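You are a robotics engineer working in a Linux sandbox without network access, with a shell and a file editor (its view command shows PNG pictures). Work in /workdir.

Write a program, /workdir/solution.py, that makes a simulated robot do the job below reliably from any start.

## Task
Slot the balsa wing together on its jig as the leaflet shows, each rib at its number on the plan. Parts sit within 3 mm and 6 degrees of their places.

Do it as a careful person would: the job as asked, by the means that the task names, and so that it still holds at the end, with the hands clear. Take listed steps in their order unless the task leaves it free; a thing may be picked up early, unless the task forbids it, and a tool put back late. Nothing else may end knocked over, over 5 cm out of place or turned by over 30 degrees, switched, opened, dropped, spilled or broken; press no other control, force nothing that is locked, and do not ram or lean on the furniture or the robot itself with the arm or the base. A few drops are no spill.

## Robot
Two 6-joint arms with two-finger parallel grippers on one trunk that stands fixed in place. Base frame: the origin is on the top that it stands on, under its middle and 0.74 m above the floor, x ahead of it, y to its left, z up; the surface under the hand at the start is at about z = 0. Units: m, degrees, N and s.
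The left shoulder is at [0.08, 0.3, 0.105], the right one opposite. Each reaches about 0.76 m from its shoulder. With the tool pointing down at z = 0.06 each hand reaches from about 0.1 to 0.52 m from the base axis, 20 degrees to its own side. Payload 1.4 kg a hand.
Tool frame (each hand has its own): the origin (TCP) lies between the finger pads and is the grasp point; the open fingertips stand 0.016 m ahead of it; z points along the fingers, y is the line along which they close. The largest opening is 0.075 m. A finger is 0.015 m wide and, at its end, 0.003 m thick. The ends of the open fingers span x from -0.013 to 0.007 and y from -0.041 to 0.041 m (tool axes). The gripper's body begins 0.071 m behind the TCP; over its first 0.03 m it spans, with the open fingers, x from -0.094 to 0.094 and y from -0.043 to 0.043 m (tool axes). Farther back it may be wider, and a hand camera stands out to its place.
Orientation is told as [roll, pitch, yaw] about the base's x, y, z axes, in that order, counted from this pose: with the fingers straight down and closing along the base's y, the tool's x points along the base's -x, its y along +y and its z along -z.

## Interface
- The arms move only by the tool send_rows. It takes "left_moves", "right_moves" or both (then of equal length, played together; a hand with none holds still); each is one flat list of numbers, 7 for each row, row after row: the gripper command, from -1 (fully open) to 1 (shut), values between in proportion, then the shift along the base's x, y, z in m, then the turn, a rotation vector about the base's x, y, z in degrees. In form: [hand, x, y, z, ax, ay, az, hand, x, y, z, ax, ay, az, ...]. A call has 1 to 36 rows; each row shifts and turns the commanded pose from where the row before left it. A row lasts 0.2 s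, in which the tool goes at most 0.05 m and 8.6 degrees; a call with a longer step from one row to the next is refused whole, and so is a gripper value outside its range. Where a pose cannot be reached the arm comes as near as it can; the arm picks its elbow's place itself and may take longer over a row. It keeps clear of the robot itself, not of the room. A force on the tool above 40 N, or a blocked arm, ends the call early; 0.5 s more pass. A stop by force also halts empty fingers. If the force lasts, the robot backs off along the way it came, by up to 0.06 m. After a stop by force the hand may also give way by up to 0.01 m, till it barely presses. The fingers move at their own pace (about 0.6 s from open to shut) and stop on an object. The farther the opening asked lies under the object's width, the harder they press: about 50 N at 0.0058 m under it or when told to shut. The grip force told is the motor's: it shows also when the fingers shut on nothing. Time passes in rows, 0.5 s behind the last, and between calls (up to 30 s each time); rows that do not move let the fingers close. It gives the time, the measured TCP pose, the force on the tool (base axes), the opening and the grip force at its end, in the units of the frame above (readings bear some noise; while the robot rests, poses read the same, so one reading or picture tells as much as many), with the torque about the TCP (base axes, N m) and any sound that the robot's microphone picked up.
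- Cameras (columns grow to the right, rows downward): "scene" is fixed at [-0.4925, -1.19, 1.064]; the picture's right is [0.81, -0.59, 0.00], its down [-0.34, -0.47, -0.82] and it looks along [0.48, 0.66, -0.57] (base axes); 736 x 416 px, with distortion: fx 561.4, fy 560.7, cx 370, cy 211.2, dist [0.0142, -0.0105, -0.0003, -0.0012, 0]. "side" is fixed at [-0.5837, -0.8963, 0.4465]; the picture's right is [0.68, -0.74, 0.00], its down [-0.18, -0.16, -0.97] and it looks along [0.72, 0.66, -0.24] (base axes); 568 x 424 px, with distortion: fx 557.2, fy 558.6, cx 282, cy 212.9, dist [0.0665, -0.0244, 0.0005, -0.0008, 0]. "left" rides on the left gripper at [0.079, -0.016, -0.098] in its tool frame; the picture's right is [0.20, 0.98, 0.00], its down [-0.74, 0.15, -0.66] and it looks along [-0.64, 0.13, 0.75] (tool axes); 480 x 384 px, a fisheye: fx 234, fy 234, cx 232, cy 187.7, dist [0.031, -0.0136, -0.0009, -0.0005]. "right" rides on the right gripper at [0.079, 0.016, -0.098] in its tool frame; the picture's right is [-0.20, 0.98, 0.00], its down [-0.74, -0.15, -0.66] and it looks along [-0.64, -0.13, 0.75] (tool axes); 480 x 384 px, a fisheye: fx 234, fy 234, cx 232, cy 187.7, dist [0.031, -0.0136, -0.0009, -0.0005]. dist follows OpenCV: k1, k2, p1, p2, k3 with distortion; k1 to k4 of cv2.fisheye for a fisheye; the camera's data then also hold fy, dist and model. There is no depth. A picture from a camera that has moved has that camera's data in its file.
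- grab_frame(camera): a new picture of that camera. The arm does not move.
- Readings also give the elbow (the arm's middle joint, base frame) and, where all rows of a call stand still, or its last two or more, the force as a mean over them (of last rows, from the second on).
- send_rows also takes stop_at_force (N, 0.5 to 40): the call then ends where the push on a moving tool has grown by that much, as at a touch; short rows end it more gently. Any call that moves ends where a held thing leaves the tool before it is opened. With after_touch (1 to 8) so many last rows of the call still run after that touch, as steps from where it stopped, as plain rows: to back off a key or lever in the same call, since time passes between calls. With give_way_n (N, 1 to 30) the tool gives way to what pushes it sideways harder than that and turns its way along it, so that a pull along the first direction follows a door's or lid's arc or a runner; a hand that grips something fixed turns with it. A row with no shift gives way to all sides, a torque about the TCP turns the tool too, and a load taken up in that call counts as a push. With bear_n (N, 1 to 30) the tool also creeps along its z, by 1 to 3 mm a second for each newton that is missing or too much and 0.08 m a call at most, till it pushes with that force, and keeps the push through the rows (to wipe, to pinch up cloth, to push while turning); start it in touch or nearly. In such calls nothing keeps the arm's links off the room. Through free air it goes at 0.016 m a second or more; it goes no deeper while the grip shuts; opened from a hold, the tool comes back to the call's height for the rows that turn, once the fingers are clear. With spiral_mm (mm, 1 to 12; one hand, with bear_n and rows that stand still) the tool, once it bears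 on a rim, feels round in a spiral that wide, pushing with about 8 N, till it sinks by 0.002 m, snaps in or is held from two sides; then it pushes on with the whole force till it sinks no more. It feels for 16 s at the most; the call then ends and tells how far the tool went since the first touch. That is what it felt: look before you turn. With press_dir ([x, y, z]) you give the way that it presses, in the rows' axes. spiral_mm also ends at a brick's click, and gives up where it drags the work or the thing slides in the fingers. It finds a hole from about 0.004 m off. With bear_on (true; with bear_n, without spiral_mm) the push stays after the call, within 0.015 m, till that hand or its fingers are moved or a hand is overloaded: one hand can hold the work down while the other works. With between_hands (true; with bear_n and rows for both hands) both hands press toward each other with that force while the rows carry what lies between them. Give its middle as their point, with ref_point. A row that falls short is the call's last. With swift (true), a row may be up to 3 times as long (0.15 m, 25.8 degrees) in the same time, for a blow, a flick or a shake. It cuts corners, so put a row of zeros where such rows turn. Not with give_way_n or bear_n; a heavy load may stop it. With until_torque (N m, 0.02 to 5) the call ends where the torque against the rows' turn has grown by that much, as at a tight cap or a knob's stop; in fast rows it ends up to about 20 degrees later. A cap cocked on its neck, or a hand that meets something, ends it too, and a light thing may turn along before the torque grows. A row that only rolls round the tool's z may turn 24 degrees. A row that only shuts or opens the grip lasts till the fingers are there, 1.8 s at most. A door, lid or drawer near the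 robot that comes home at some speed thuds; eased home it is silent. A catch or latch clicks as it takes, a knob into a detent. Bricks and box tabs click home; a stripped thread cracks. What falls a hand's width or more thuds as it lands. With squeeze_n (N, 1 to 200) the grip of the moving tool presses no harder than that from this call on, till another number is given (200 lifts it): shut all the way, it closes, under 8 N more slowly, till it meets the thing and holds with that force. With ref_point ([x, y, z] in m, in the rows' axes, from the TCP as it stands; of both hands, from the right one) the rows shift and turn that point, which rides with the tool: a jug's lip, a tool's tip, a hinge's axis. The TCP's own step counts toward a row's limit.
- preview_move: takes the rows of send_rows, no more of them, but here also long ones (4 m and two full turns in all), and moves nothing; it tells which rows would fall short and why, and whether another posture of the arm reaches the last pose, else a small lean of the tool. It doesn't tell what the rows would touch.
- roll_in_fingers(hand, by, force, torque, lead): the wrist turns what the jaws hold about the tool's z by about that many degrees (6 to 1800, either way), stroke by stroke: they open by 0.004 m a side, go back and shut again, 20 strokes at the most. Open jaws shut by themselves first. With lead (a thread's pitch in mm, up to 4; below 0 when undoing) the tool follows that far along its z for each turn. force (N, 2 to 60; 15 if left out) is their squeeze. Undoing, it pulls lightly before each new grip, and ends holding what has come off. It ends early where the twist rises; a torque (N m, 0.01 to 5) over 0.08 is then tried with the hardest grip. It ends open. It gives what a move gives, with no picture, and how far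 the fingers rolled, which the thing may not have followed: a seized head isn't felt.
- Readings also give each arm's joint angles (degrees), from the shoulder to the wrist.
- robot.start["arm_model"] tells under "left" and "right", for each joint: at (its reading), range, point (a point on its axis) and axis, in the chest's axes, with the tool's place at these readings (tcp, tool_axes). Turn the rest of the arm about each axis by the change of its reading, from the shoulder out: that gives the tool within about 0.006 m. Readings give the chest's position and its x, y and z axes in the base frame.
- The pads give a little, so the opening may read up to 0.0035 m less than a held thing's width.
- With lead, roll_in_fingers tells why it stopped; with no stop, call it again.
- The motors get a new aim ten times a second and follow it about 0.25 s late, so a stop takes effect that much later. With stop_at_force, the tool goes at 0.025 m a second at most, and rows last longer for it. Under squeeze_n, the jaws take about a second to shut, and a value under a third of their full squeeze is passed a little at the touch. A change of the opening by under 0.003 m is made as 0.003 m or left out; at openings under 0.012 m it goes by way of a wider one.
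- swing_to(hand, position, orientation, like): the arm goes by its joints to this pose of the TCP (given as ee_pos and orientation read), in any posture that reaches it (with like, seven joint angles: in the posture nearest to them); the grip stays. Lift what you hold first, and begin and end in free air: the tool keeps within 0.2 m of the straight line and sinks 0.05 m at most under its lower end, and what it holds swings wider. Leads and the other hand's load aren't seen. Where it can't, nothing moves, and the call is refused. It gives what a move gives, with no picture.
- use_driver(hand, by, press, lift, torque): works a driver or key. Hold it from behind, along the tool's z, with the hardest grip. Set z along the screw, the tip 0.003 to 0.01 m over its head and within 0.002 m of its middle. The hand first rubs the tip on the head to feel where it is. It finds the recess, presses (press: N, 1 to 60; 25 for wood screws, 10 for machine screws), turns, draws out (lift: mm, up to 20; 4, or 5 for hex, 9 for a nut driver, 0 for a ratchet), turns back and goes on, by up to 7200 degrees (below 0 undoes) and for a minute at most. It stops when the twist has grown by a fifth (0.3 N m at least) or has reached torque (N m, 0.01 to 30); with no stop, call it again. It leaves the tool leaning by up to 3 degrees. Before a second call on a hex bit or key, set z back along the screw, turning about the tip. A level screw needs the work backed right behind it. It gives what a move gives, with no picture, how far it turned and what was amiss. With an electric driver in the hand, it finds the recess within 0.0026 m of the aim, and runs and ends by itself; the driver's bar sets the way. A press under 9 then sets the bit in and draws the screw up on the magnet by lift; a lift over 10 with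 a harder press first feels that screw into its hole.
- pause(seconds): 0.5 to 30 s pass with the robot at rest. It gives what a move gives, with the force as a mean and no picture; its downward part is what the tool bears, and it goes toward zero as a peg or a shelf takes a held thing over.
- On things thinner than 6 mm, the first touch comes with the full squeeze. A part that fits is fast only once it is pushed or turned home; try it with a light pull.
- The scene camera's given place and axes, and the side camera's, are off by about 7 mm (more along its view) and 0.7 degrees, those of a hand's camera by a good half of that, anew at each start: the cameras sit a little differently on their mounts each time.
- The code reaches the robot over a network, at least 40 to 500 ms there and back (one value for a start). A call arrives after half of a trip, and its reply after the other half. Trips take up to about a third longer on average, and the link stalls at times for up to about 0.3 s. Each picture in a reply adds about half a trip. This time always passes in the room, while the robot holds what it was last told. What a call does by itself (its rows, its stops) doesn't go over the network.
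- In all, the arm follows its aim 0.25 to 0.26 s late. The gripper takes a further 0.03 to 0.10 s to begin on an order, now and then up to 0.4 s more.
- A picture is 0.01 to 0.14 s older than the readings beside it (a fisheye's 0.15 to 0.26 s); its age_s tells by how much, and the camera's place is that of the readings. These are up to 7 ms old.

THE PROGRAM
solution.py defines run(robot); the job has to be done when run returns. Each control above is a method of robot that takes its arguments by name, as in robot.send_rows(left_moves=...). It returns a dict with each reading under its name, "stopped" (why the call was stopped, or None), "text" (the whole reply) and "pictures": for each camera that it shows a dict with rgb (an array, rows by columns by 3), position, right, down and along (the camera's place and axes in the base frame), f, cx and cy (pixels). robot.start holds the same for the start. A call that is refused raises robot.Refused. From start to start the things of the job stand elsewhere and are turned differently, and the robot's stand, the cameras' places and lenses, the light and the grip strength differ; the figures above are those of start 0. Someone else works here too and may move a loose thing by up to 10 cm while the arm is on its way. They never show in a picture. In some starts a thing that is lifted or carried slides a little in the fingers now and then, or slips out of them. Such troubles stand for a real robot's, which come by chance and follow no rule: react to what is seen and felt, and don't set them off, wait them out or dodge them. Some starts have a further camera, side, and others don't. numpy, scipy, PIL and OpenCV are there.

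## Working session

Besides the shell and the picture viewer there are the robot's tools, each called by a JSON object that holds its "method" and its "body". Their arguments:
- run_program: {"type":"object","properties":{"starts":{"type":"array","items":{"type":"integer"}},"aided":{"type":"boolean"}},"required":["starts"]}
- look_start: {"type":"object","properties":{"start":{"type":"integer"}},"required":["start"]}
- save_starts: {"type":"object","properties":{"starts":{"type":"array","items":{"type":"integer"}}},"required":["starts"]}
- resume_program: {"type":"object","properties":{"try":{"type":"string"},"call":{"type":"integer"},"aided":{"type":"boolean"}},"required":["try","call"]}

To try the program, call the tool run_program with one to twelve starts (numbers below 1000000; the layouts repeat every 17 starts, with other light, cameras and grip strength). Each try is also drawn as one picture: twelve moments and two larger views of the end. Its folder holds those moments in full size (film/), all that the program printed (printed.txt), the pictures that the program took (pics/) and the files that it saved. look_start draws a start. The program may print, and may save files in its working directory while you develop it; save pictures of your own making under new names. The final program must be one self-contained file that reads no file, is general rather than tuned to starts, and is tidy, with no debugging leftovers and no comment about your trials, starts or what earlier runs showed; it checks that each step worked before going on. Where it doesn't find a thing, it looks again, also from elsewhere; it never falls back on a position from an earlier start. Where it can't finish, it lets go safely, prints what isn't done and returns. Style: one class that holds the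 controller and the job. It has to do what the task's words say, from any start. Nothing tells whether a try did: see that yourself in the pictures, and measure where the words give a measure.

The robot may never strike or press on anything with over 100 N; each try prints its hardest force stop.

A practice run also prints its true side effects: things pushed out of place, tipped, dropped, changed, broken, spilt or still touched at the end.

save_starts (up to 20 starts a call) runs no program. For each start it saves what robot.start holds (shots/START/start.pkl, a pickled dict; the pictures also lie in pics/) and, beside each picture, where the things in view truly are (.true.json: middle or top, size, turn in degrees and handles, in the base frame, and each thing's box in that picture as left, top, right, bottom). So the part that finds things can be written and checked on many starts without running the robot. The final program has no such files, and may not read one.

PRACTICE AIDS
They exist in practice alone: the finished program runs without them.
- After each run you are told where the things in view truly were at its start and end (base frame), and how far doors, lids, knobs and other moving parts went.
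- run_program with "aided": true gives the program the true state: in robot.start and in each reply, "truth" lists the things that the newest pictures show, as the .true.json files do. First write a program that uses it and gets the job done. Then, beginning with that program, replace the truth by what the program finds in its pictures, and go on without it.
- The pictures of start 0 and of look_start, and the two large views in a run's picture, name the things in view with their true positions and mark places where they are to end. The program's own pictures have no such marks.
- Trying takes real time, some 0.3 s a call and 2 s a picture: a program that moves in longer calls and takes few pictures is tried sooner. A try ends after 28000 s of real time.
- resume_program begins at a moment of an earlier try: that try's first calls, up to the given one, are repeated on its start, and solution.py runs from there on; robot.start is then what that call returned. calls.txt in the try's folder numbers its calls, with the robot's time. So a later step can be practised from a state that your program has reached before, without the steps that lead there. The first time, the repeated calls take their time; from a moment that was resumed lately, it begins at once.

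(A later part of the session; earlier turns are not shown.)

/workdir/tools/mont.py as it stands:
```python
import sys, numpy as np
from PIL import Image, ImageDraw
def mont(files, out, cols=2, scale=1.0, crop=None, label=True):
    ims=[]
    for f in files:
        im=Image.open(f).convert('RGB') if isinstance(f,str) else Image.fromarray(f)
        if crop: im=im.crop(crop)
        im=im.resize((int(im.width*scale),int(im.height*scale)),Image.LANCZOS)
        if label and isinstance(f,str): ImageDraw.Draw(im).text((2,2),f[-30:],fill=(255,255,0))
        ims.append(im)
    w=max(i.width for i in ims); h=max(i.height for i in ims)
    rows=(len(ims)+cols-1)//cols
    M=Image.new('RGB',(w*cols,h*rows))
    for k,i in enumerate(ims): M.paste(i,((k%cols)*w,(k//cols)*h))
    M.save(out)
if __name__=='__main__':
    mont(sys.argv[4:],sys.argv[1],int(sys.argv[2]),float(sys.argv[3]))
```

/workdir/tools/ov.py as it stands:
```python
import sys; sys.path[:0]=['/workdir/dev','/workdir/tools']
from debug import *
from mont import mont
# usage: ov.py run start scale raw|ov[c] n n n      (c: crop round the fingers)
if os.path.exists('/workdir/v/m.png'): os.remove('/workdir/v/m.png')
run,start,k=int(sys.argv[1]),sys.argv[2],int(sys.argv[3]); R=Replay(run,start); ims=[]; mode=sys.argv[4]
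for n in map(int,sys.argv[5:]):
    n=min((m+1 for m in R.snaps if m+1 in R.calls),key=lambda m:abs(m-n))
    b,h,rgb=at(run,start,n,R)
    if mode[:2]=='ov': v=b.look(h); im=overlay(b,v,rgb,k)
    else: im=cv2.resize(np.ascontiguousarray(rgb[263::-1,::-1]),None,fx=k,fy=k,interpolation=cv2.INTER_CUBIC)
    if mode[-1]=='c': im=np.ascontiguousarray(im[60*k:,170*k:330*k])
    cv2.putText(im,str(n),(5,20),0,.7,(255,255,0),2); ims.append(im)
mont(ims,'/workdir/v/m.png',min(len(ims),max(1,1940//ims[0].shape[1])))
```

```bash
cd /workdir && cat src/d_builder.py | head -420
```

```text
# ------------------------------------------------------------- the builder

FIXTURES = ("jig", "rib rack", "stick rack")
TABLE = ((0.08, 0.72), (-0.6, 0.6))
SLACK = np.array([0.13, 0.09, 0.09, 0.12, 0.1, 0.13]) * DEG
SHAKE = np.array([0.5, 0.8, -0.8, 1.3, 1.3, 1.3]) * DEG
FULL_GAP = 75 * MM
HEADROOM = 55 * MM
SQUEEZE = 20
PADS_GIVE = 0.7 * MM
OPENINGS = np.array([3, 5, 8, 14]) * MM
DETOUR = 2.5
TRIM_STEP = np.repeat([6 * MM, 2 * DEG], 3)
LEAN = np.array([2.5 * MM, 2.5 * MM, 0, 0, 0, 0.6 * DEG])
NEAR_LIMIT = 0.15
LEAFLET_REACH = 0.24
MEETING = shift(0.3, 0, 0.14)
PLAY = (1, 0.3, 0.2), (1, 0.1, 0.2)
SLIDE = (3, 0.1, 1.2), (0.2, 2, 0.1)
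SHOVE = (3, 2, 1.5), (2, 1, 1)
GRIPPER_BODY = np.array([(x, y, z) for x, z in ((-95, -50), (-45, -50), (10, -50), (60, -65), (105, -70))
                         for y in range(-45, 46, 9)]) * MM


def other_hand(hand):
    return HANDS[hand == HANDS[0]]


class WingBuilder:
    """The controller and the job. A step that goes wrong raises RuntimeError and is tried anew."""

    def __init__(self, robot):
        self.robot, self.reading, self.troubles = robot, robot.start, (RuntimeError, robot.Refused)
        self.parts, self.random = make_parts(), np.random.default_rng(0)
        self.shapes = {name: part.shape for name, part in self.parts.items()}
        self.shapes.update(zip(FIXTURES, (jig_shape(), rib_rack_shape(), stick_rack_shape())))
        self.fingers = {side: finger_shape(side) for side in (-1, 1)}
        self.fine_grid, self.coarse_grid = make_grid(*TABLE, 1 * MM), make_grid(*TABLE, 4 * MM)
        unknowns = [*self.shapes, *map(" ".join, product(HANDS, ("foot", "offset", "slack", "camera")))]
        self.blocks = {name: slice(6 * index, 6 * index + 6) for index, name in enumerate(unknowns)}
        self.covariance = np.zeros((6 * len(unknowns),) * 2)
        self.things, self.last_seen, self.arms, self.far_limit, self.side = {}, {}, {}, 0.155, np.zeros(3)
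        for hand in HANDS:
            picture, tool = robot.start["pictures"][hand], self.read_tool(hand)
            chain, mount = make_chain(robot.start, hand), inverse(tool) @ camera_pose(picture)
            self.arms[hand] = Record(chain=chain, lens=make_lens(picture), mount=mount, joints=chain.home,
                                     offset=np.zeros(6), slack=np.zeros(6), trim=np.zeros(6), command=tool,
                                     gap=FULL_GAP, parked=False)
            pivot = adjoint(shift(*chain.points[0]))
            self.believe(f"{hand} foot", None, np.eye(4), pivot @ doubt(3, (0.5, 0.8, 0)) @ pivot.T)
            self.believe(f"{hand} camera", hand, mount, doubt(3.5, 0.35))
            self.renew(f"{hand} offset", np.eye(6) * (2 * DEG) ** 2)
            self.renew(f"{hand} slack", np.diag(SLACK ** 2))
        for one, other in product(HANDS, HANDS):
            self.covariance[self.blocks[f"{one} foot"], self.blocks[f"{other} foot"]] += doubt((30, 30, 0), (0, 0, 6))

    # ---- what is known

    def renew(self, name, covariance):
        block = self.blocks[name]
        self.covariance[block], self.covariance[:, block] = 0, 0
        self.covariance[block, block] = covariance

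    def loosen(self, name, covariance):
        self.covariance[self.blocks[name], self.blocks[name]] += covariance

    def believe(self, name, parent, frame, covariance):
        """Take a thing to be at this pose in a fixture's or a hand's axes (None: the base's)."""
        self.things[name] = Record(parent=parent, frame=frame)
        self.renew(name, covariance)

    def forget(self, name):
        self.last_seen[name] = self.where(name)
        del self.things[name]

    def lose(self, name, reason):
        """End a step because a part isn't as believed; unless a hand holds it, it has to be sought anew."""
        if self.things[name].parent not in HANDS:
            self.forget(name)
        raise RuntimeError(reason)

    def locate(self, name):
        """A pose in the base, and the step in its own axes that a change of each unknown makes."""
        if name is None:
            return np.eye(4), np.zeros((6, len(self.covariance)))
        if name in HANDS:
            arm = self.arms[name]
            tool, jacobian = forward(arm.chain, arm.joints + arm.offset + arm.slack)
            foot, slopes = self.locate(f"{name} foot")
            slopes = adjoint(inverse(tool)) @ slopes
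            for kind in ("offset", "slack"):
                slopes[:, self.blocks[f"{name} {kind}"]] = adjoint(pose(axes=tool[:3, :3].T)) @ jacobian
            return foot @ tool, slopes
        thing = self.things[name]
        parent, slopes = self.locate(thing.parent)
        slopes = adjoint(inverse(thing.frame)) @ slopes
        slopes[:, self.blocks[name]] += np.eye(6)
        return parent @ thing.frame, slopes

    def relate(self, name, other):
        (frame, slopes), (origin, origin_slopes) = self.locate(name), self.locate(other)
        frame = inverse(origin) @ frame
        return frame, slopes - adjoint(inverse(frame)) @ origin_slopes

    def where(self, name, other=None):
        return self.relate(name, other)[0]

    def carried_by(self, parent):
        return [name for name in ORDER if name in self.things and self.things[name].parent == parent]

    def absorb(self, slopes, firmness, pull, floor):
        """One update of the filter by a fit, which is trusted no further than the floor."""
        across = self.covariance @ slopes.T
        gain = across @ np.linalg.inv(np.eye(6) + firmness @ (slopes @ across + floor))
        change = gain @ pull
        self.covariance -= gain @ firmness @ across.T
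        self.covariance = (self.covariance + self.covariance.T) / 2
        for name, thing in self.things.items():
            thing.frame = nudged(thing.frame, change[self.blocks[name]])
        for hand, arm in self.arms.items():
            arm.offset += change[self.blocks[f"{hand} offset"]]
            arm.slack += change[self.blocks[f"{hand} slack"]]

    def heights(self, without=None):
        """The height of what stands on the table, over the fine grid."""
        names = [name for name in self.shapes if name in self.things and name != without]
        return from_above([(self.shapes[name], self.where(name)) for name in names], self.fine_grid)[0]

    def obstacles(self, name):
        """The heights of all but this part, and of the room left for the leaflet that leans back behind the jig."""
        heights = self.heights(without=name)
        x, y, _ = np.moveaxis(apply(self.where(None, "jig"), np.dstack([self.fine_grid.places, heights])), -1, 0)
        return np.maximum(heights, 2 * (x - self.far_limit) * (abs(y) < LEAFLET_REACH), dtype=np.float32)

    def height_at(self, heights, points):
        return lookup(heights, (points[..., :2] - self.fine_grid.origin) / self.fine_grid.cell)

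    def buried(self, points, heights):
        """Whether most of these points lie well within other things."""
        return np.median(self.height_at(cv2.dilate(heights, None, iterations=2), points) - points[:, 2]) > 3 * MM

    # ---- seeing

    def sketch(self, view, trial=()):
        """Draw the fingers, the known things and those on trial (name: pose) as a view would show them."""
        base = inverse(view.camera)
        frames = dict({name: self.where(name) for name in self.shapes if name in self.things}, **dict(trial))
        placed = {name: (self.shapes[name], base @ frame) for name, frame in frames.items()}
        for side, shape in self.fingers.items():
            placed[side] = shape, self.where(view.hand, f"{view.hand} camera") @ shift(y=side * view.gap / 2)
        drawing = draw(view, placed, base[:3, 2])
        view.clear = view.lens.inside & ~grown(covered(drawing, self.fingers) > 0, 4)
        return drawing

    def marks_of(self, view, drawing, names, frame):
        """The marks of drawn things, as those of one body with this pose in the camera."""
        found = [(edge_marks(view, drawing, name, view.lens.inside if name in self.fingers else view.clear),
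                  inverse(frame) @ drawing.placed[name][1]) for name in names]
        found = [item for item in found if item[0]]
        return joined(found) if found else None

    def measure(self, view, name, marks, floor, least=0.38):
        """Fit marks that ride on a thing, and learn from the fit if it is a good one."""
        if not marks:
            return None
        frame, slopes = self.relate(name, f"{view.hand} camera")
        fit = fit_edges(view, marks, frame, slopes @ self.covariance @ slopes.T + floor)
        fit.good = fit.match > least and fit.surprise < 6 and fit.size > 8
        if fit.good:
            self.absorb(slopes, fit.firmness, fit.pull, floor)
            view.camera = self.where(f"{view.hand} camera")
        return fit

    def track(self, view):
        camera = f"{view.hand} camera"
        held = self.carried_by(view.hand)
        fixtures = sorted((name for name in FIXTURES if name in self.things),
                          key=lambda name: norm(self.where(name, view.hand)[:3, 3]))
        drawing = self.sketch(view)
        for name in fixtures[:1]:
            marks = self.marks_of(view, drawing, [name] + self.carried_by(name), drawing.placed[name][1])
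            self.measure(view, name, marks, doubt(0.3, 0.1))
            drawing = self.sketch(view)
        if not held:
            marks = self.marks_of(view, drawing, self.fingers, self.where(view.hand, camera))
            marks = marks and chosen(marks, marks["point"][:, 2] > -45 * MM)
            self.measure(view, view.hand, marks, doubt(0.4, 0.5))
        for name in fixtures + [name for name in ORDER if name in self.things]:
            if norm(drawing.placed[name][1][:3, 3]) < 0.4:
                self.measure(view, name, edge_marks(view, drawing, name, view.clear), doubt(0.1, 0.04))
        return view

    def snap(self, hand):
        view = make_view(self.robot.grab_frame(camera=hand)["pictures"][hand], self.arms[hand].lens)
        view.hand, view.gap, view.camera = hand, self.reading[f"{hand}_finger_gap"], self.where(f"{hand} camera")
        return view

    def look(self, hand):
        return self.track(self.snap(hand))

    def try_place(self, views, members, frame, covariance):
        """Fit a group (name: pose in the group) to views from a guessed pose, without believing in it."""
        for share in (1, 0.2, 0.03):
            fits, left = [], covariance * share
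            for view in views:
                drawing = self.sketch(view, {name: frame @ own for name, own in members.items()})
                seen = inverse(view.camera) @ frame
                marks = self.marks_of(view, drawing, members, seen)
                if marks:
                    fit = fit_edges(view, marks, seen, left)
                    fit.bare = bare_spots(view, drawing, list(members)[-1])
                    frame = view.camera @ fit.frame
                    left = np.linalg.inv(np.linalg.inv(left) + fit.firmness) + doubt(0.6, 0.15)
                    fits.append(fit)
        size = sum(fit.size for fit in fits)
        return Record(frame=frame, fits=fits, size=size, match=sum(fit.size * fit.match for fit in fits) / (size + 1e-9))

    def shows(self, view, name, leeway=0):
        """Whether a view bears out that a part is where it is believed to be, and not elsewhere within the leeway."""
        drawing = self.sketch(view)
        marks, bare = edge_marks(view, drawing, name, view.clear), bare_spots(view, drawing, name)
        if not marks:
            return False
        fit, rival = (fit_edges(view, marks, drawing.placed[name][1], doubt(0.4, 0.1) + more) for more in (0, leeway))
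        self.say('   shows', name, round(fit.match * 100), round(rival.match * 100), round(fit.size), bare.sum(), len(bare))
        return (fit.match > max(0.22, 0.75 * rival.match) and fit.size > 8
                and bare.sum() * self.parts[name].length < 16 * MM * len(bare))

    # ---- moving

    def read_tool(self, hand):
        return shift(*self.reading[f"{hand}_ee_pos"]) @ turn(*self.reading[f"{hand}_orientation"]) @ DOWN

    def bearing(self, hand):
        return self.reading[f"{hand}_contact_force"][2]

    def send(self, hand, commands, rest=2, **options):
        """Play commanded poses, one a row where a row can go that far, and some rows of rest."""
        arm, units = self.arms[hand], np.repeat([1, DEG], 3)
        poses = [arm.command, *commands]
        poses = np.array(poses + poses[-1:] * rest)
        steps = base_step(poses[:-1], poses[1:])
        counts = rows_for(steps, 1.15).astype(int) + 1
        steps = np.repeat(steps / counts[:, None], counts, 0)
        for batch in np.split(steps, range(36, len(steps), 36)):
            rows = np.insert(batch / units, 0, 1 - 2 * arm.gap / FULL_GAP, 1)
            self.reading = self.robot.send_rows(**{f"{hand}_moves": rows.ravel().tolist()}, **options)
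            arm.command, arm.parked = reduce(moved, batch, arm.command), False
            self.note_joints(hand)
            trouble = self.reading["stopped"] or ("out of reach" in self.reading["text"] and "a move fell short")
            if trouble:
                arm.command, arm.trim = self.read_tool(hand), np.zeros(6)
                raise RuntimeError(f"the {hand} arm stopped: {trouble}")

    def note_joints(self, hand):
        """Read an arm's joints; the farther they have turned, the less is left of what was known of their slack."""
        arm, block = self.arms[hand], self.blocks[f"{hand} slack"]
        earlier, arm.joints = arm.joints, backward(arm.chain, self.read_tool(hand))[0]
        kept = 0.94 * np.exp(-abs(arm.joints - earlier).max() / (40 * DEG))
        arm.slack *= kept
        self.covariance[block] *= kept
        self.covariance[:, block] *= kept
        self.loosen(f"{hand} slack", np.diag(SLACK ** 2) * (1 - kept ** 2))
        self.loosen(f"{hand} offset", np.eye(6) * (0.01 * DEG) ** 2)

    def commands_for(self, hand, tools, shake=0):
        """What to command so that the tool truly gets to these poses; a shake frees the joints' friction."""
        arm = self.arms[hand]
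        joints = backward(arm.chain, self.where(None, f"{hand} foot") @ tools)[0] - arm.offset - arm.slack
        joints += (shake * (-1) ** np.arange(len(tools)))[:, None] * SHAKE
        return within_reach(arm.chain, np.array([moved(tool, arm.trim) for tool in forward(arm.chain, joints)[0]]))

    def move(self, hand, *tools, speed=1.0, rest=2):
        """Go through these poses on straight lines, turning the way that the wrist can without dipping the load."""
        arm, commands = self.arms[hand], []
        corners = np.array([arm.command, *self.commands_for(hand, tools)])
        joints, share = backward(arm.chain, corners)[0], np.linspace(0, 1, 200)[:, None]
        for start, end, first, last in zip(corners, corners[1:], joints, joints[1:]):
            frames = forward(arm.chain, first + (last - first) * share)[0]
            frames[:, :3, 3] = start[:3, 3] + (end[:3, 3] - start[:3, 3]) * share
            lows = self.lowest(hand, frames)
            frames[:, 2, 3] += (min(lows[0], lows[-1]) - lows).clip(0)
            frames = within_reach(arm.chain, frames)
            rows = np.cumsum(rows_for(base_step(frames[:-1], frames[1:]), speed))
            commands += list(frames[1:][np.searchsorted(rows, np.linspace(0, rows[-1], int(rows[-1]) + 2)[1:])])
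        self.send(hand, commands, rest)

    def settle(self, hand, tool):
        """Go to a pose near by and shake the joints free of their friction."""
        self.move(hand, tool, speed=0.3, rest=0)
        self.send(hand, self.commands_for(hand, [tool] * 10, np.linspace(1.2, 0, 10)))

    def lowest(self, hand, tools):
        """The height of the lowest point of the fingertips and what they hold, at each of these poses."""
        load = [apply(self.things[name].frame, self.shapes[name].corners) for name in self.carried_by(hand)]
        return (tools[..., 2, :3] @ np.vstack([[0, 0, FINGERTIP], *load]).T).min(-1) + tools[..., 2, 3]

    def raised(self, hand, tool):
        """A pose lifted till the hand and its load clear everything on the table."""
        return shift(z=max(0, HEADROOM - self.lowest(hand, tool))) @ tool

    def in_lane(self, hand, tool):
        """A pose shifted to where the hand and its load can turn between the robot and the leaflet."""
        jig, middle, radius = self.where("jig"), tool[:3, 3], 0.06
        for name in self.carried_by(hand):
            middle = apply(tool @ self.things[name].frame, self.shapes[name].middle)
            radius = self.parts[name].length / 2
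        back = min(0, self.far_limit - radius - apply(inverse(jig), middle)[0])
        return shift(max(back, NEAR_LIMIT + radius - middle[0])) @ tool

    def travel(self, hand, tool):
        """Go over everything to above a pose, with the other arm out of the way."""
        self.park(other_hand(hand))
        start, end = self.raised(hand, self.where(hand)), self.raised(hand, tool)
        far = "jig" in self.things and norm(base_step(start, end) / np.repeat([0.05, 15 * DEG], 3)) > 1
        self.move(hand, start, *[self.in_lane(hand, corner) for corner in (start, end) if far], end)

    def aside(self, hand, x, y, z, yaw=0):
        """A pose with the fingers down; y and yaw count toward the hand's own side."""
        side = np.sign(self.arms[hand].chain.points[0, 1])
        return shift(x, side * y, z) @ turn(yaw=side * yaw) @ DOWN

    def park(self, hand):
        if not self.arms[hand].parked:
            self.move(hand, self.raised(hand, self.where(hand)), self.aside(hand, 0.24, 0.42, 0.13, 30))
            self.arms[hand].parked = True

    def spare(self, hand, tools):
        """For these poses: how many degrees an arm's joints have to spare, and its elbow's bend."""
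        arm = self.arms[hand]
        joints, reached = backward(arm.chain, self.where(None, f"{hand} foot") @ tools)
        joints -= arm.offset
        spare = np.minimum(joints - arm.chain.limits[0], arm.chain.limits[1] - joints).min(-1) / DEG
        return np.where(reached, spare, -20), joints[..., 2] / DEG

    def effort(self, hand, tools):
        """How awkward these poses are for an arm; infinite where it has no room to spare."""
        spare, elbow = self.spare(hand, tools)
        return np.where((spare > 5) & (elbow > 20), (2.4 - spare / 6).clip(0) ** 2 + (2 - elbow / 35).clip(0) ** 2, np.inf)

    # ---- finding things

    def chart(self, views, heights, part=None):
        """A top view without the wood that known parts explain or that can't be this part's."""
        known = [name for name in ORDER if name in self.things]
        for view in views:
            explained = covered(self.sketch(view), known) > 0
            view.explained = grown(explained | other_wood(view, part.shape) if part else explained, 2)
        return mosaic(views, self.coarse_grid, heights + np.zeros(self.coarse_grid.places.shape[:2]))

    def best_views(self, views, name, frame):
        return sorted(views, key=lambda view: -visibility(view.lens, view.clear, view.camera, self.shapes[name], frame))

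    def inspect(self, name, afresh=False):
        """Bring an open hand to where its camera sees a part best; afresh, from another side than last time."""
        shape, frame = self.shapes[name], self.where(name)
        middle = apply(frame, shape.middle)
        tools = [shift(*middle[:2]) @ turn(yaw=yaw) @ shift(x, y, 0.09) @ DOWN
                 for x, y, yaw in product(np.arange(-0.15, 0.1, 0.04), np.arange(-0.16, 0.17, 0.04), range(-150, 151, 30))]
        tools, options = np.array([tool for tool in tools if 0.17 < tool[0, 3] < 0.43]), []
        tools = tools[self.clashes(shift(z=-25 * MM) @ tools, FULL_GAP, self.obstacles(name)) == 0]
        for hand, arm in self.arms.items():
            for tool, effort in zip(tools, self.effort(hand, tools)):
                camera = tool @ arm.mount
                if effort < np.inf and not (afresh and self.side @ unit(camera[:3, 3] - middle) > 0.85):
                    merit = visibility(arm.lens, arm.clear, camera, shape, frame)
                    options.append((merit / (4 + arm.parked + effort), hand, tool))
        _, hand, tool = max(options, key=lambda option: option[0])
        self.arms[hand].gap, self.side = FULL_GAP, unit((tool @ self.arms[hand].mount)[:3, 3] - middle)
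        self.travel(hand, tool)
        return hand

    def sweep(self, hand, attempt=0):
        """Look over a hand's half of the table, from other places at each attempt."""
        views, wander = [], self.random.uniform(-1, 1, (4, 4)) * [0.02, 0.05, 0.01, 20] * bool(attempt)
        self.arms[hand].gap = FULL_GAP
        for place in wander + [(0.27, 0.05, 0.13, 0), (0.36, 0.1, 0.1, -80), (0.35, 0.24, 0.12, -80), (0.34, 0.38, 0.12, 0)]:
            self.travel(hand, self.where(f"{hand} foot") @ self.aside(hand, *place))
            views.append(self.look(hand))
        return views

    def find_fixture(self, name, views):
        """Seek the jig, or a rack with its parts in it, in these views."""
        members = {name: np.eye(4), **RACKS.get(name, {})}
        guesses = likely_places([(self.shapes[member], frame) for member, frame in members.items()],
                                *self.chart(views, 15 * MM), self.coarse_grid, [0, 1] if name in RACKS else [1, 2], 3)
        trials = [self.try_place(self.best_views(views, name, frame)[:1], members, frame, doubt(7, 2))
                  for frame in guesses]
        self.say(name, [(round(t.match, 2), round(t.size), (t.frame[:3, 3] * 1e3).round()) for t in trials])
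        trials = [trial for trial in trials if trial.match > (0.2 if name in RACKS else 0.5) and trial.size > 100]
        best = max(trials, key=lambda trial: trial.size * (trial.match - 0.15), default=None)
        if best and name not in self.things:
            level = shift(z=-best.frame[2, 3]) @ levelled(best.frame)
            self.believe(name, None, level, doubt((2, 2, 0.2), (0.05, 0.05, 0.7)) * (name in RACKS))
            for member, frame in RACKS.get(name, {}).items():
                self.believe(member, name, frame, part_doubt(self.parts[member], *PLAY))
        return best

    def calibrate(self, hand):
        """Find the jig, by which all places are reckoned, and learn an arm's errors from looks at it."""
        arm = self.arms[hand]
        for x, y in ((0.26, 0.06), (0.24, -0.02), (0.26, 0.2), (0.34, 0.1), (0.2, 0.1), (0.3, 0.35)):
            self.travel(hand, self.aside(hand, x, y, 0.12))
            view = self.snap(hand)
            trial = self.find_fixture("jig", [view])
            if trial:
                break
        else:
            raise RuntimeError("the jig isn't to be seen")
        fit, arm.clear = trial.fits[0], view.clear
        for floor in (doubt(6, 2), doubt(2, 0.6), doubt(0.7, 0.2)):
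            frame, slopes = self.relate("jig", f"{hand} camera")
            self.absorb(slopes, fit.firmness, fit.firmness @ own_step(frame, fit.frame), floor)
        for *place, gap in ((0, 0.08, 0.07, 0, 20), (0.04, 0.04, 0.08, -45, 50), (0.04, 0.05, 0.11, -90, 20)):
            arm.gap = gap * MM
            self.travel(hand, self.where("jig") @ self.aside(hand, *place))
            self.look(hand)

    def number_ribs(self, views):
        """Tell the ribs in the rack apart by where their tails end. Gives those that aren't among them."""
```

```bash
cd /workdir && cat tools/mo.sh; cat tools/pm.py; python - <<'E'
import cv2, numpy as np
ims=[cv2.imread(f'runs/031_start353/pics/{n:03d}_left.png') for n in (4,7,10,13,16,19)]
m=np.vstack([np.hstack(ims[:3]),np.hstack(ims[3:])])
cv2.imwrite('v/m.png',m)
E
```

```text
#!/bin/bash
# mo.sh scale mode run:start:n ...   side by side
k=$1; m=$2; shift 2; i=0; rm -f /tmp/mo_*.png
for a in "$@"; do IFS=: read r s n <<<"$a"; python /workdir/tools/ov.py $r $s $k $m $n >/dev/null; cp /workdir/v/m.png /tmp/mo_$i.png; i=$((i+1)); done
python - <<'P'
import sys,glob,cv2; sys.path.insert(0,'/workdir/tools')
from mont import mont
ims=[cv2.imread(f)[...,::-1] for f in sorted(glob.glob('/tmp/mo_*.png'))]; h=min(i.shape[0] for i in ims)
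mont([i[:h] for i in ims],'/workdir/v/m.png',min(len(ims),max(1,1940//ims[0].shape[1])))
P
# montage of raw pictures by file number: run:start:number
import sys,glob,cv2,numpy as np
I=[]
for a in sys.argv[1:]:
    run,st,n=a.split(':'); f=glob.glob(f'/workdir/runs/{int(run):03d}_start{st}/pics/{int(n):03d}_*.png')[0]
    im=np.ascontiguousarray(cv2.imread(f)[:264][::-1,::-1]); cv2.putText(im,a,(3,14),0,.5,(0,255,255),1); I.append(im)
I+=[I[0]*0]*(-len(I)%4); cv2.imwrite('/workdir/v/m.png',np.vstack([np.hstack(I[i:i+4]) for i in range(0,len(I),4)]))
```

View /workdir/v/m.png

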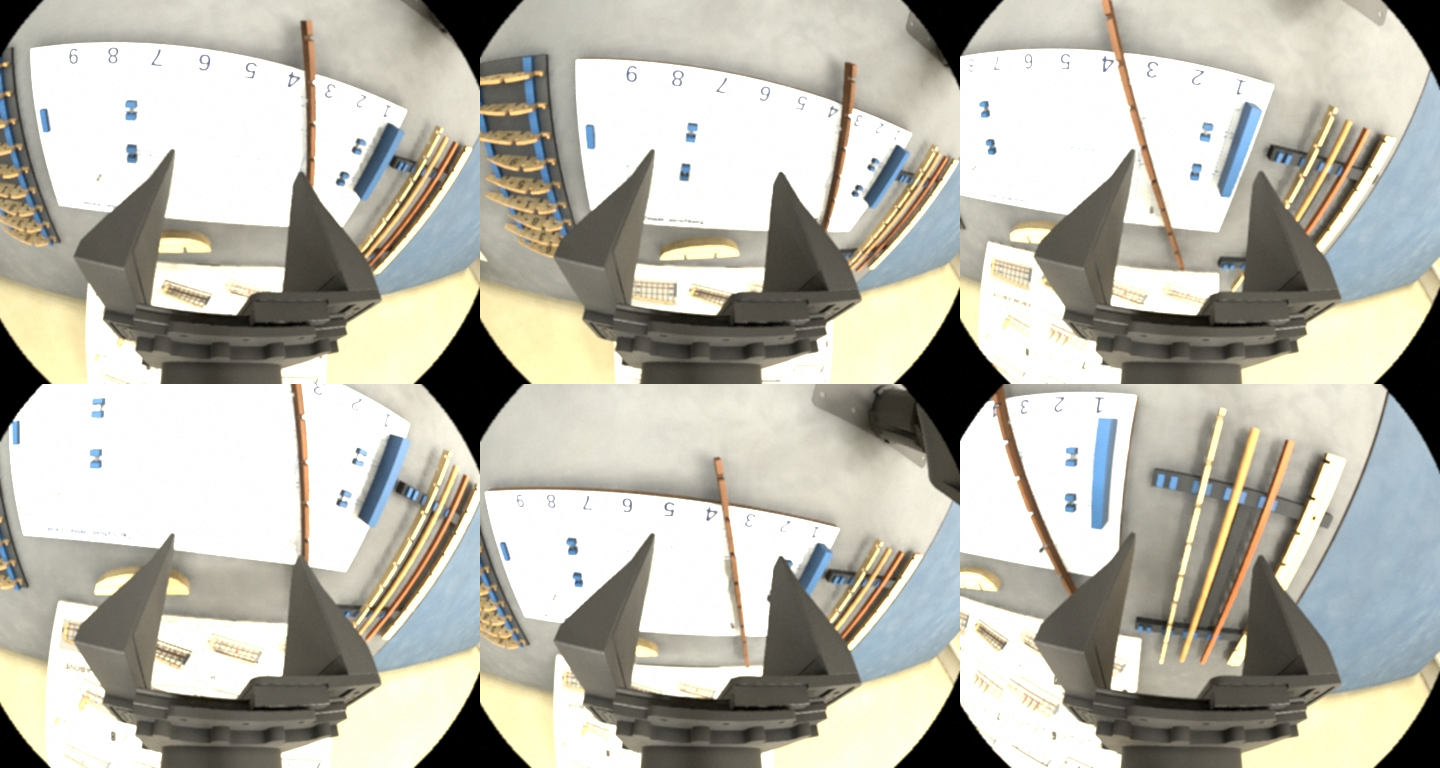

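```bash
cd /workdir && cat tools/rw.py; echo ------; cat dev/debug.py; echo -----; grep -n "COLOURS = " -A8 src/b_shapes.py; echo ----; cat tools/t38.py; grep -n "traits\[" src/d_builder.py
```

```text
import sys,re; sys.path[:0]=['/workdir/dev','/workdir/tools']
from debug import *
E=entries(int(sys.argv[1]),sys.argv[2]); calls={e['n']:e for e in E if e['kind']=='send_rows'}
for n in map(int,sys.argv[3:]):
    if n not in calls: continue
    e=calls[n]; h=[h for h in HANDS if h+'_moves' in e['args']][0]; r=e['r']; rows=np.array(e['args'][h+'_moves']).reshape(-1,7)
    print(n,h,len(rows),'sum',(rows.sum(0)[1:4]*1e3).round(),r['time_s'],r[h+'_ee_pos'],r[h+'_orientation'],r[h+'_contact_force'],r[h+'_joint angles'])
------
"""Development wrapper: logs, snapshots, truth comparison."""
import os; os.environ['OMP_NUM_THREADS']='1'; os.environ['OPENBLAS_NUM_THREADS']='1'
import sys,pickle,copy,time,traceback,glob
import numpy as np, cv2
cv2.setNumThreads(1)
try:
    from threadpoolctl import threadpool_limits; threadpool_limits(1)
except Exception: pass
import wing
from wing import *
np.set_printoptions(precision=2,suppress=True,linewidth=220,legacy='1.25')
STATIC=('robot','parts','shapes','fingers','fine_grid','coarse_grid','out','hull','troubles')
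import __main__
if not hasattr(__main__,'Refused'): __main__.Refused=ValueError
def mmdeg(s): return np.asarray(s)/np.repeat([MM,DEG],3)
class Tap:
    def __init__(s,r): s.r=r; s.start=r.start; s.Refused=r.Refused; s.n=0; s.truth={}; s.f=open('log.pkl','wb'); s.note('start',{},r.start)
    def note(s,k,a,r):
        for t in r.get('truth') or []: s.truth[t['name']]=t
        r=dict(r)
        if k!='start' and r.get('pictures'): r['pictures']={c:{**p,'rgb':None} for c,p in r['pictures'].items()}
        s.dump(dict(kind=k,n=s.n,args=a,r=r))
    def dump(s,e): pickle.dump(e,s.f); s.f.flush()
    def __getattr__(s,k):
        def f(**a):
            s.n+=1; r=getattr(s.r,k)(**a); s.note(k,a,r); return r
        return f
def snapshot(b):
    d={k:v for k,v in b.__dict__.items() if k not in STATIC and k not in('arms','views')}
    d['reading']={k:v for k,v in d['reading'].items() if k!='pictures'}
    d['arms']={h:{k:v for k,v in a.__dict__.items() if k!='lens'} for h,a in b.arms.items()}
    d['blur']={h:getattr(a.lens,'blur',None) for h,a in b.arms.items()}
    return copy.deepcopy(d)
def restore(b,d):
    d=copy.deepcopy(d)
    for h,a in d.pop('arms').items(): b.arms[h].__dict__.update(a)
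    for h,x in d.pop('blur').items():
        if x: b.arms[h].lens.blur=x
    b.__dict__.update(d)
def entries(run,start='*'):
    d=glob.glob(f'/workdir/runs/{run:03d}_start{start}')[0]; out=[]
    with open(d+'/log.pkl','rb') as f:
        while True:
            try: e=pickle.load(f)
            except Exception: break
            e['dir']=d; out.append(e)
    files=sorted((f for f in glob.glob(d+'/pics/*.png') if not os.path.basename(f).startswith('000_')),key=lambda f:int(os.path.basename(f).split('_')[0]))
    g=[e for e in out if e['kind']=='grab_frame']
    for e,f in zip(g,files[len(files)-len(g):] if len(files)>=len(g) else files): e['file']=f
    return out
def withpic(e):
    r=dict(e['r'])
    if e['kind']=='grab_frame':
        c=e['args']['camera']; r['pictures']={c:{**r['pictures'][c],'rgb':cv2.imread(e['file'])[...,::-1].copy()}}
    return r
class Replay:
    Refused=ValueError
    def __init__(s,run,start='*'): s.E=entries(run,start); s.start=s.E[0]['r']; s.calls={e['n']:e for e in s.E if e['kind'] not in('start','snap')}; s.snaps={e['n']:e['d'] for e in s.E if e['kind']=='snap'}; s.n=0; s.truth={}
    def dump(s,e): pass
    def __getattr__(s,k):
        def f(**a):
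            s.n+=1
            if s.n not in s.calls or s.calls[s.n]['kind']!=k: raise EOFError(f'replay diverged at {s.n} {k}')
            r=withpic(s.calls[s.n])
            for t in r.get('truth') or []: s.truth[t['name']]=t
            return r
        return f
NUM='one two three four five six seven eight nine'.split()
TRUE={'main spar':'main spar','rear spar':'rear spar','trailing edge':'trailing edge strip','dowel':'leading edge dowel','top spar':'top spar','tip block':'wing tip block',**{f'rib {i+1}':f'number {n} rib' for i,n in enumerate(NUM)}}
def short(n): return ''.join(w[:2] for w in n.split())
class Dbg(WingBuilder):
    out=None
    def say(s,*a): print(f'[{s.robot.n}]',*a,file=s.out or sys.stdout,flush=True)
    def measure(s,v,name,*a,**k):
        f=super().measure(v,name,*a,**k); v.__dict__.setdefault('fits',{})[name]=f; return f
    def snap(s,hand):
        v=super().snap(hand); v.fits={}; return v
    def look(s,hand,*a,**k):
        s.robot.dump(dict(kind='snap',n=s.robot.n,d=snapshot(s)))
        v=super().look(hand,*a,**k)
        s.say('  look',hand[0],' '.join(f"{short(n)}:{f.match*100:.0f}/{f.size:.0f}"+(f"s{f.surprise:.0f}" if f.surprise>3 else '')+('' if f.good else '!') for n,f in v.fits.items() if f))
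        return v
    def vs_truth(s,name):
        t=s.robot.truth.get(TRUE[name])
        if not t or name not in s.things: return None
        c=s.shapes[name].corners; return (apply(s.where(name),(c.min(0)+c.max(0))/2)-t['centre'])/MM
    def truly(s,name):
        t=s.robot.truth.get(TRUE[name])
        if not t: return None
        c=apply(s.parts[name].seat,s.shapes[name].corners); y=-0.0105+0.1*(s.where('jig')[1,3]>0.04)
        return (np.array(t['centre'])-(c.min(0)+c.max(0))/2-[0.271,y,0])/MM,t['yaw'],t['tilt'],t['foot_top_z']
def overlay(b,v,rgb,k=2,trial=()):
    d=b.sketch(v,trial); L=cv2.resize(d.labels.astype(np.float32),None,fx=k/2,fy=k/2,interpolation=cv2.INTER_NEAREST)
    im=cv2.resize(np.ascontiguousarray(rgb[:v.lens.rows]),None,fx=k,fy=k,interpolation=cv2.INTER_CUBIC)
    for n in d.placed:
        m=edge_marks(v,d,n,v.lens.inside if n in b.fingers else v.clear)
        if not m: continue
        T=d.placed[n][1]; off,q,_=edge_candidates(v,m,T,2); h=(q/(1+(off/.7)**2)**2).max(1)
        for p,x in zip(in_picture(v.lens,m,T)[0],h): cv2.circle(im,tuple(int(a) for a in((p+.5)*k-.5)*16),7*k,(0,255,0) if x>.5 else (255,255,0) if x>.15 else (255,0,0),-1,cv2.LINE_AA,4)
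    return np.ascontiguousarray(im[::-1,::-1])
def go(robot,job=None,resume=None,cls=Dbg):
    t=time.process_time(); w=time.time()
    if resume:
        old=Replay(*resume[:2]); now=robot.start
        class P:
            start=old.start; Refused=robot.Refused
            def __getattr__(s,k): return getattr(robot,k)
        b=cls(Tap(P())); restore(b,old.snaps[resume[2]]); b.robot.n=resume[2]
    else: b=cls(Tap(robot))
    b.out=open('dbg.txt','w')
    try: (job or cls.run)(b)
    except Exception as e: print("EXC",repr(e)); traceback.print_exc(file=b.out)
    b.robot.dump(dict(kind='snap',n=b.robot.n,d=snapshot(b)))
    print('calls',b.robot.n,'sim',b.reading['time_s'],'cpu',round(time.process_time()-t),'wall',round(time.time()-w)); b.out.close()
def at(run,start,n,R=None):
    """The builder just before the look that is call n, and that look."""
    R=R or Replay(run,start); b=Dbg(R); restore(b,R.snaps[n-1]); R.n=n-1; e=R.calls[n]; h=e['args']['camera']
    return b,h,withpic(e)['pictures'][h]['rgb']
-----
3:COLOURS = dict(mat=(0.50, 0.50, 0.50), paper=(1.0, 1.0, 1.0), board=(0.45, 0.30, 0.20),
4-               blue=(0.27, 0.46, 0.72), steel=(0.68, 0.68, 0.66), rack=(0.30, 0.30, 0.31),
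5-               balsa=(1.05, 0.90, 0.62), ply=(0.98, 0.74, 0.48), beech=(0.95, 0.72, 0.45),
6-               walnut=(0.60, 0.39, 0.28), cedar=(0.86, 0.49, 0.33), finger=(0.26, 0.26, 0.26))
7-BOARD = 12
8-REAR = 46
9-SWEEP = 0.1125
10-STATIONS = range(160, -161, -40)
11-POSTS = (140, -100)
----
# looks of the hand cameras at the start, over all saved starts and runs
import sys,re; sys.path[:0]=['/workdir/dev']
from debug import *
import json
rows={}
for f in glob.glob('shots/*/pics/000_[lr]*t.png')+glob.glob('runs/*/pics/000_[lr]*t.png'):
    st=int(re.search(r'(\d+)/pics',f).group(1)); h=f.split('000_')[-1][0]; j=json.load(open(f[:-3]+'json')); rgb=cv2.imread(f)[...,::-1]; j['rgb']=rgb
    lens=make_lens(j); light=cv2.GaussianBlur(LINEAR[rgb],(0,0),0.5); t=density(cv2.GaussianBlur(light,(0,0),0.5)+1)
    body=t[330:365,190:280].reshape(-1,3); tint=np.median(body[:,:1]-body[:,[2,1]],0)
    g=rgb[...,1].astype(np.float32); noise=np.median(abs(g-cv2.GaussianBlur(g,(0,0),2))[:lens.rows][lens.inside])*1.48
    T=t[:lens.rows][lens.inside]; m=np.median(T[:,:1]-T[:,[2,1]],0)
    rows[st,h]=(*m,tint[0],np.percentile(rgb[:lens.rows][lens.inside].mean(1),98),(rgb[:lens.rows][lens.inside].max(1)>250).mean()*100,blur_of(light[:lens.rows,:,1]),noise,j['f'],rgb.shape[1])
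K=list(rows); A=np.array([rows[k] for k in K]); print(len(K)); pickle.dump(rows,open('/tmp/looks.pkl','wb'))
for i,n in enumerate('r-b r-g body white clip% blur noise f w'.split()):
    o=np.argsort(A[:,i]); print(n,np.percentile(A[:,i],[5,50,95]),'low',*[f'{K[j][0]}{K[j][1]}:{A[j,i]:.2f}' for j in o[:5]],'high',*[f'{K[j][0]}{K[j][1]}:{A[j,i]:.2f}' for j in o[::-1][:5]])
427:            wood, looks = wood + resample(view.traits[..., 0], pixels).max(1) * clear, looks + clear
```

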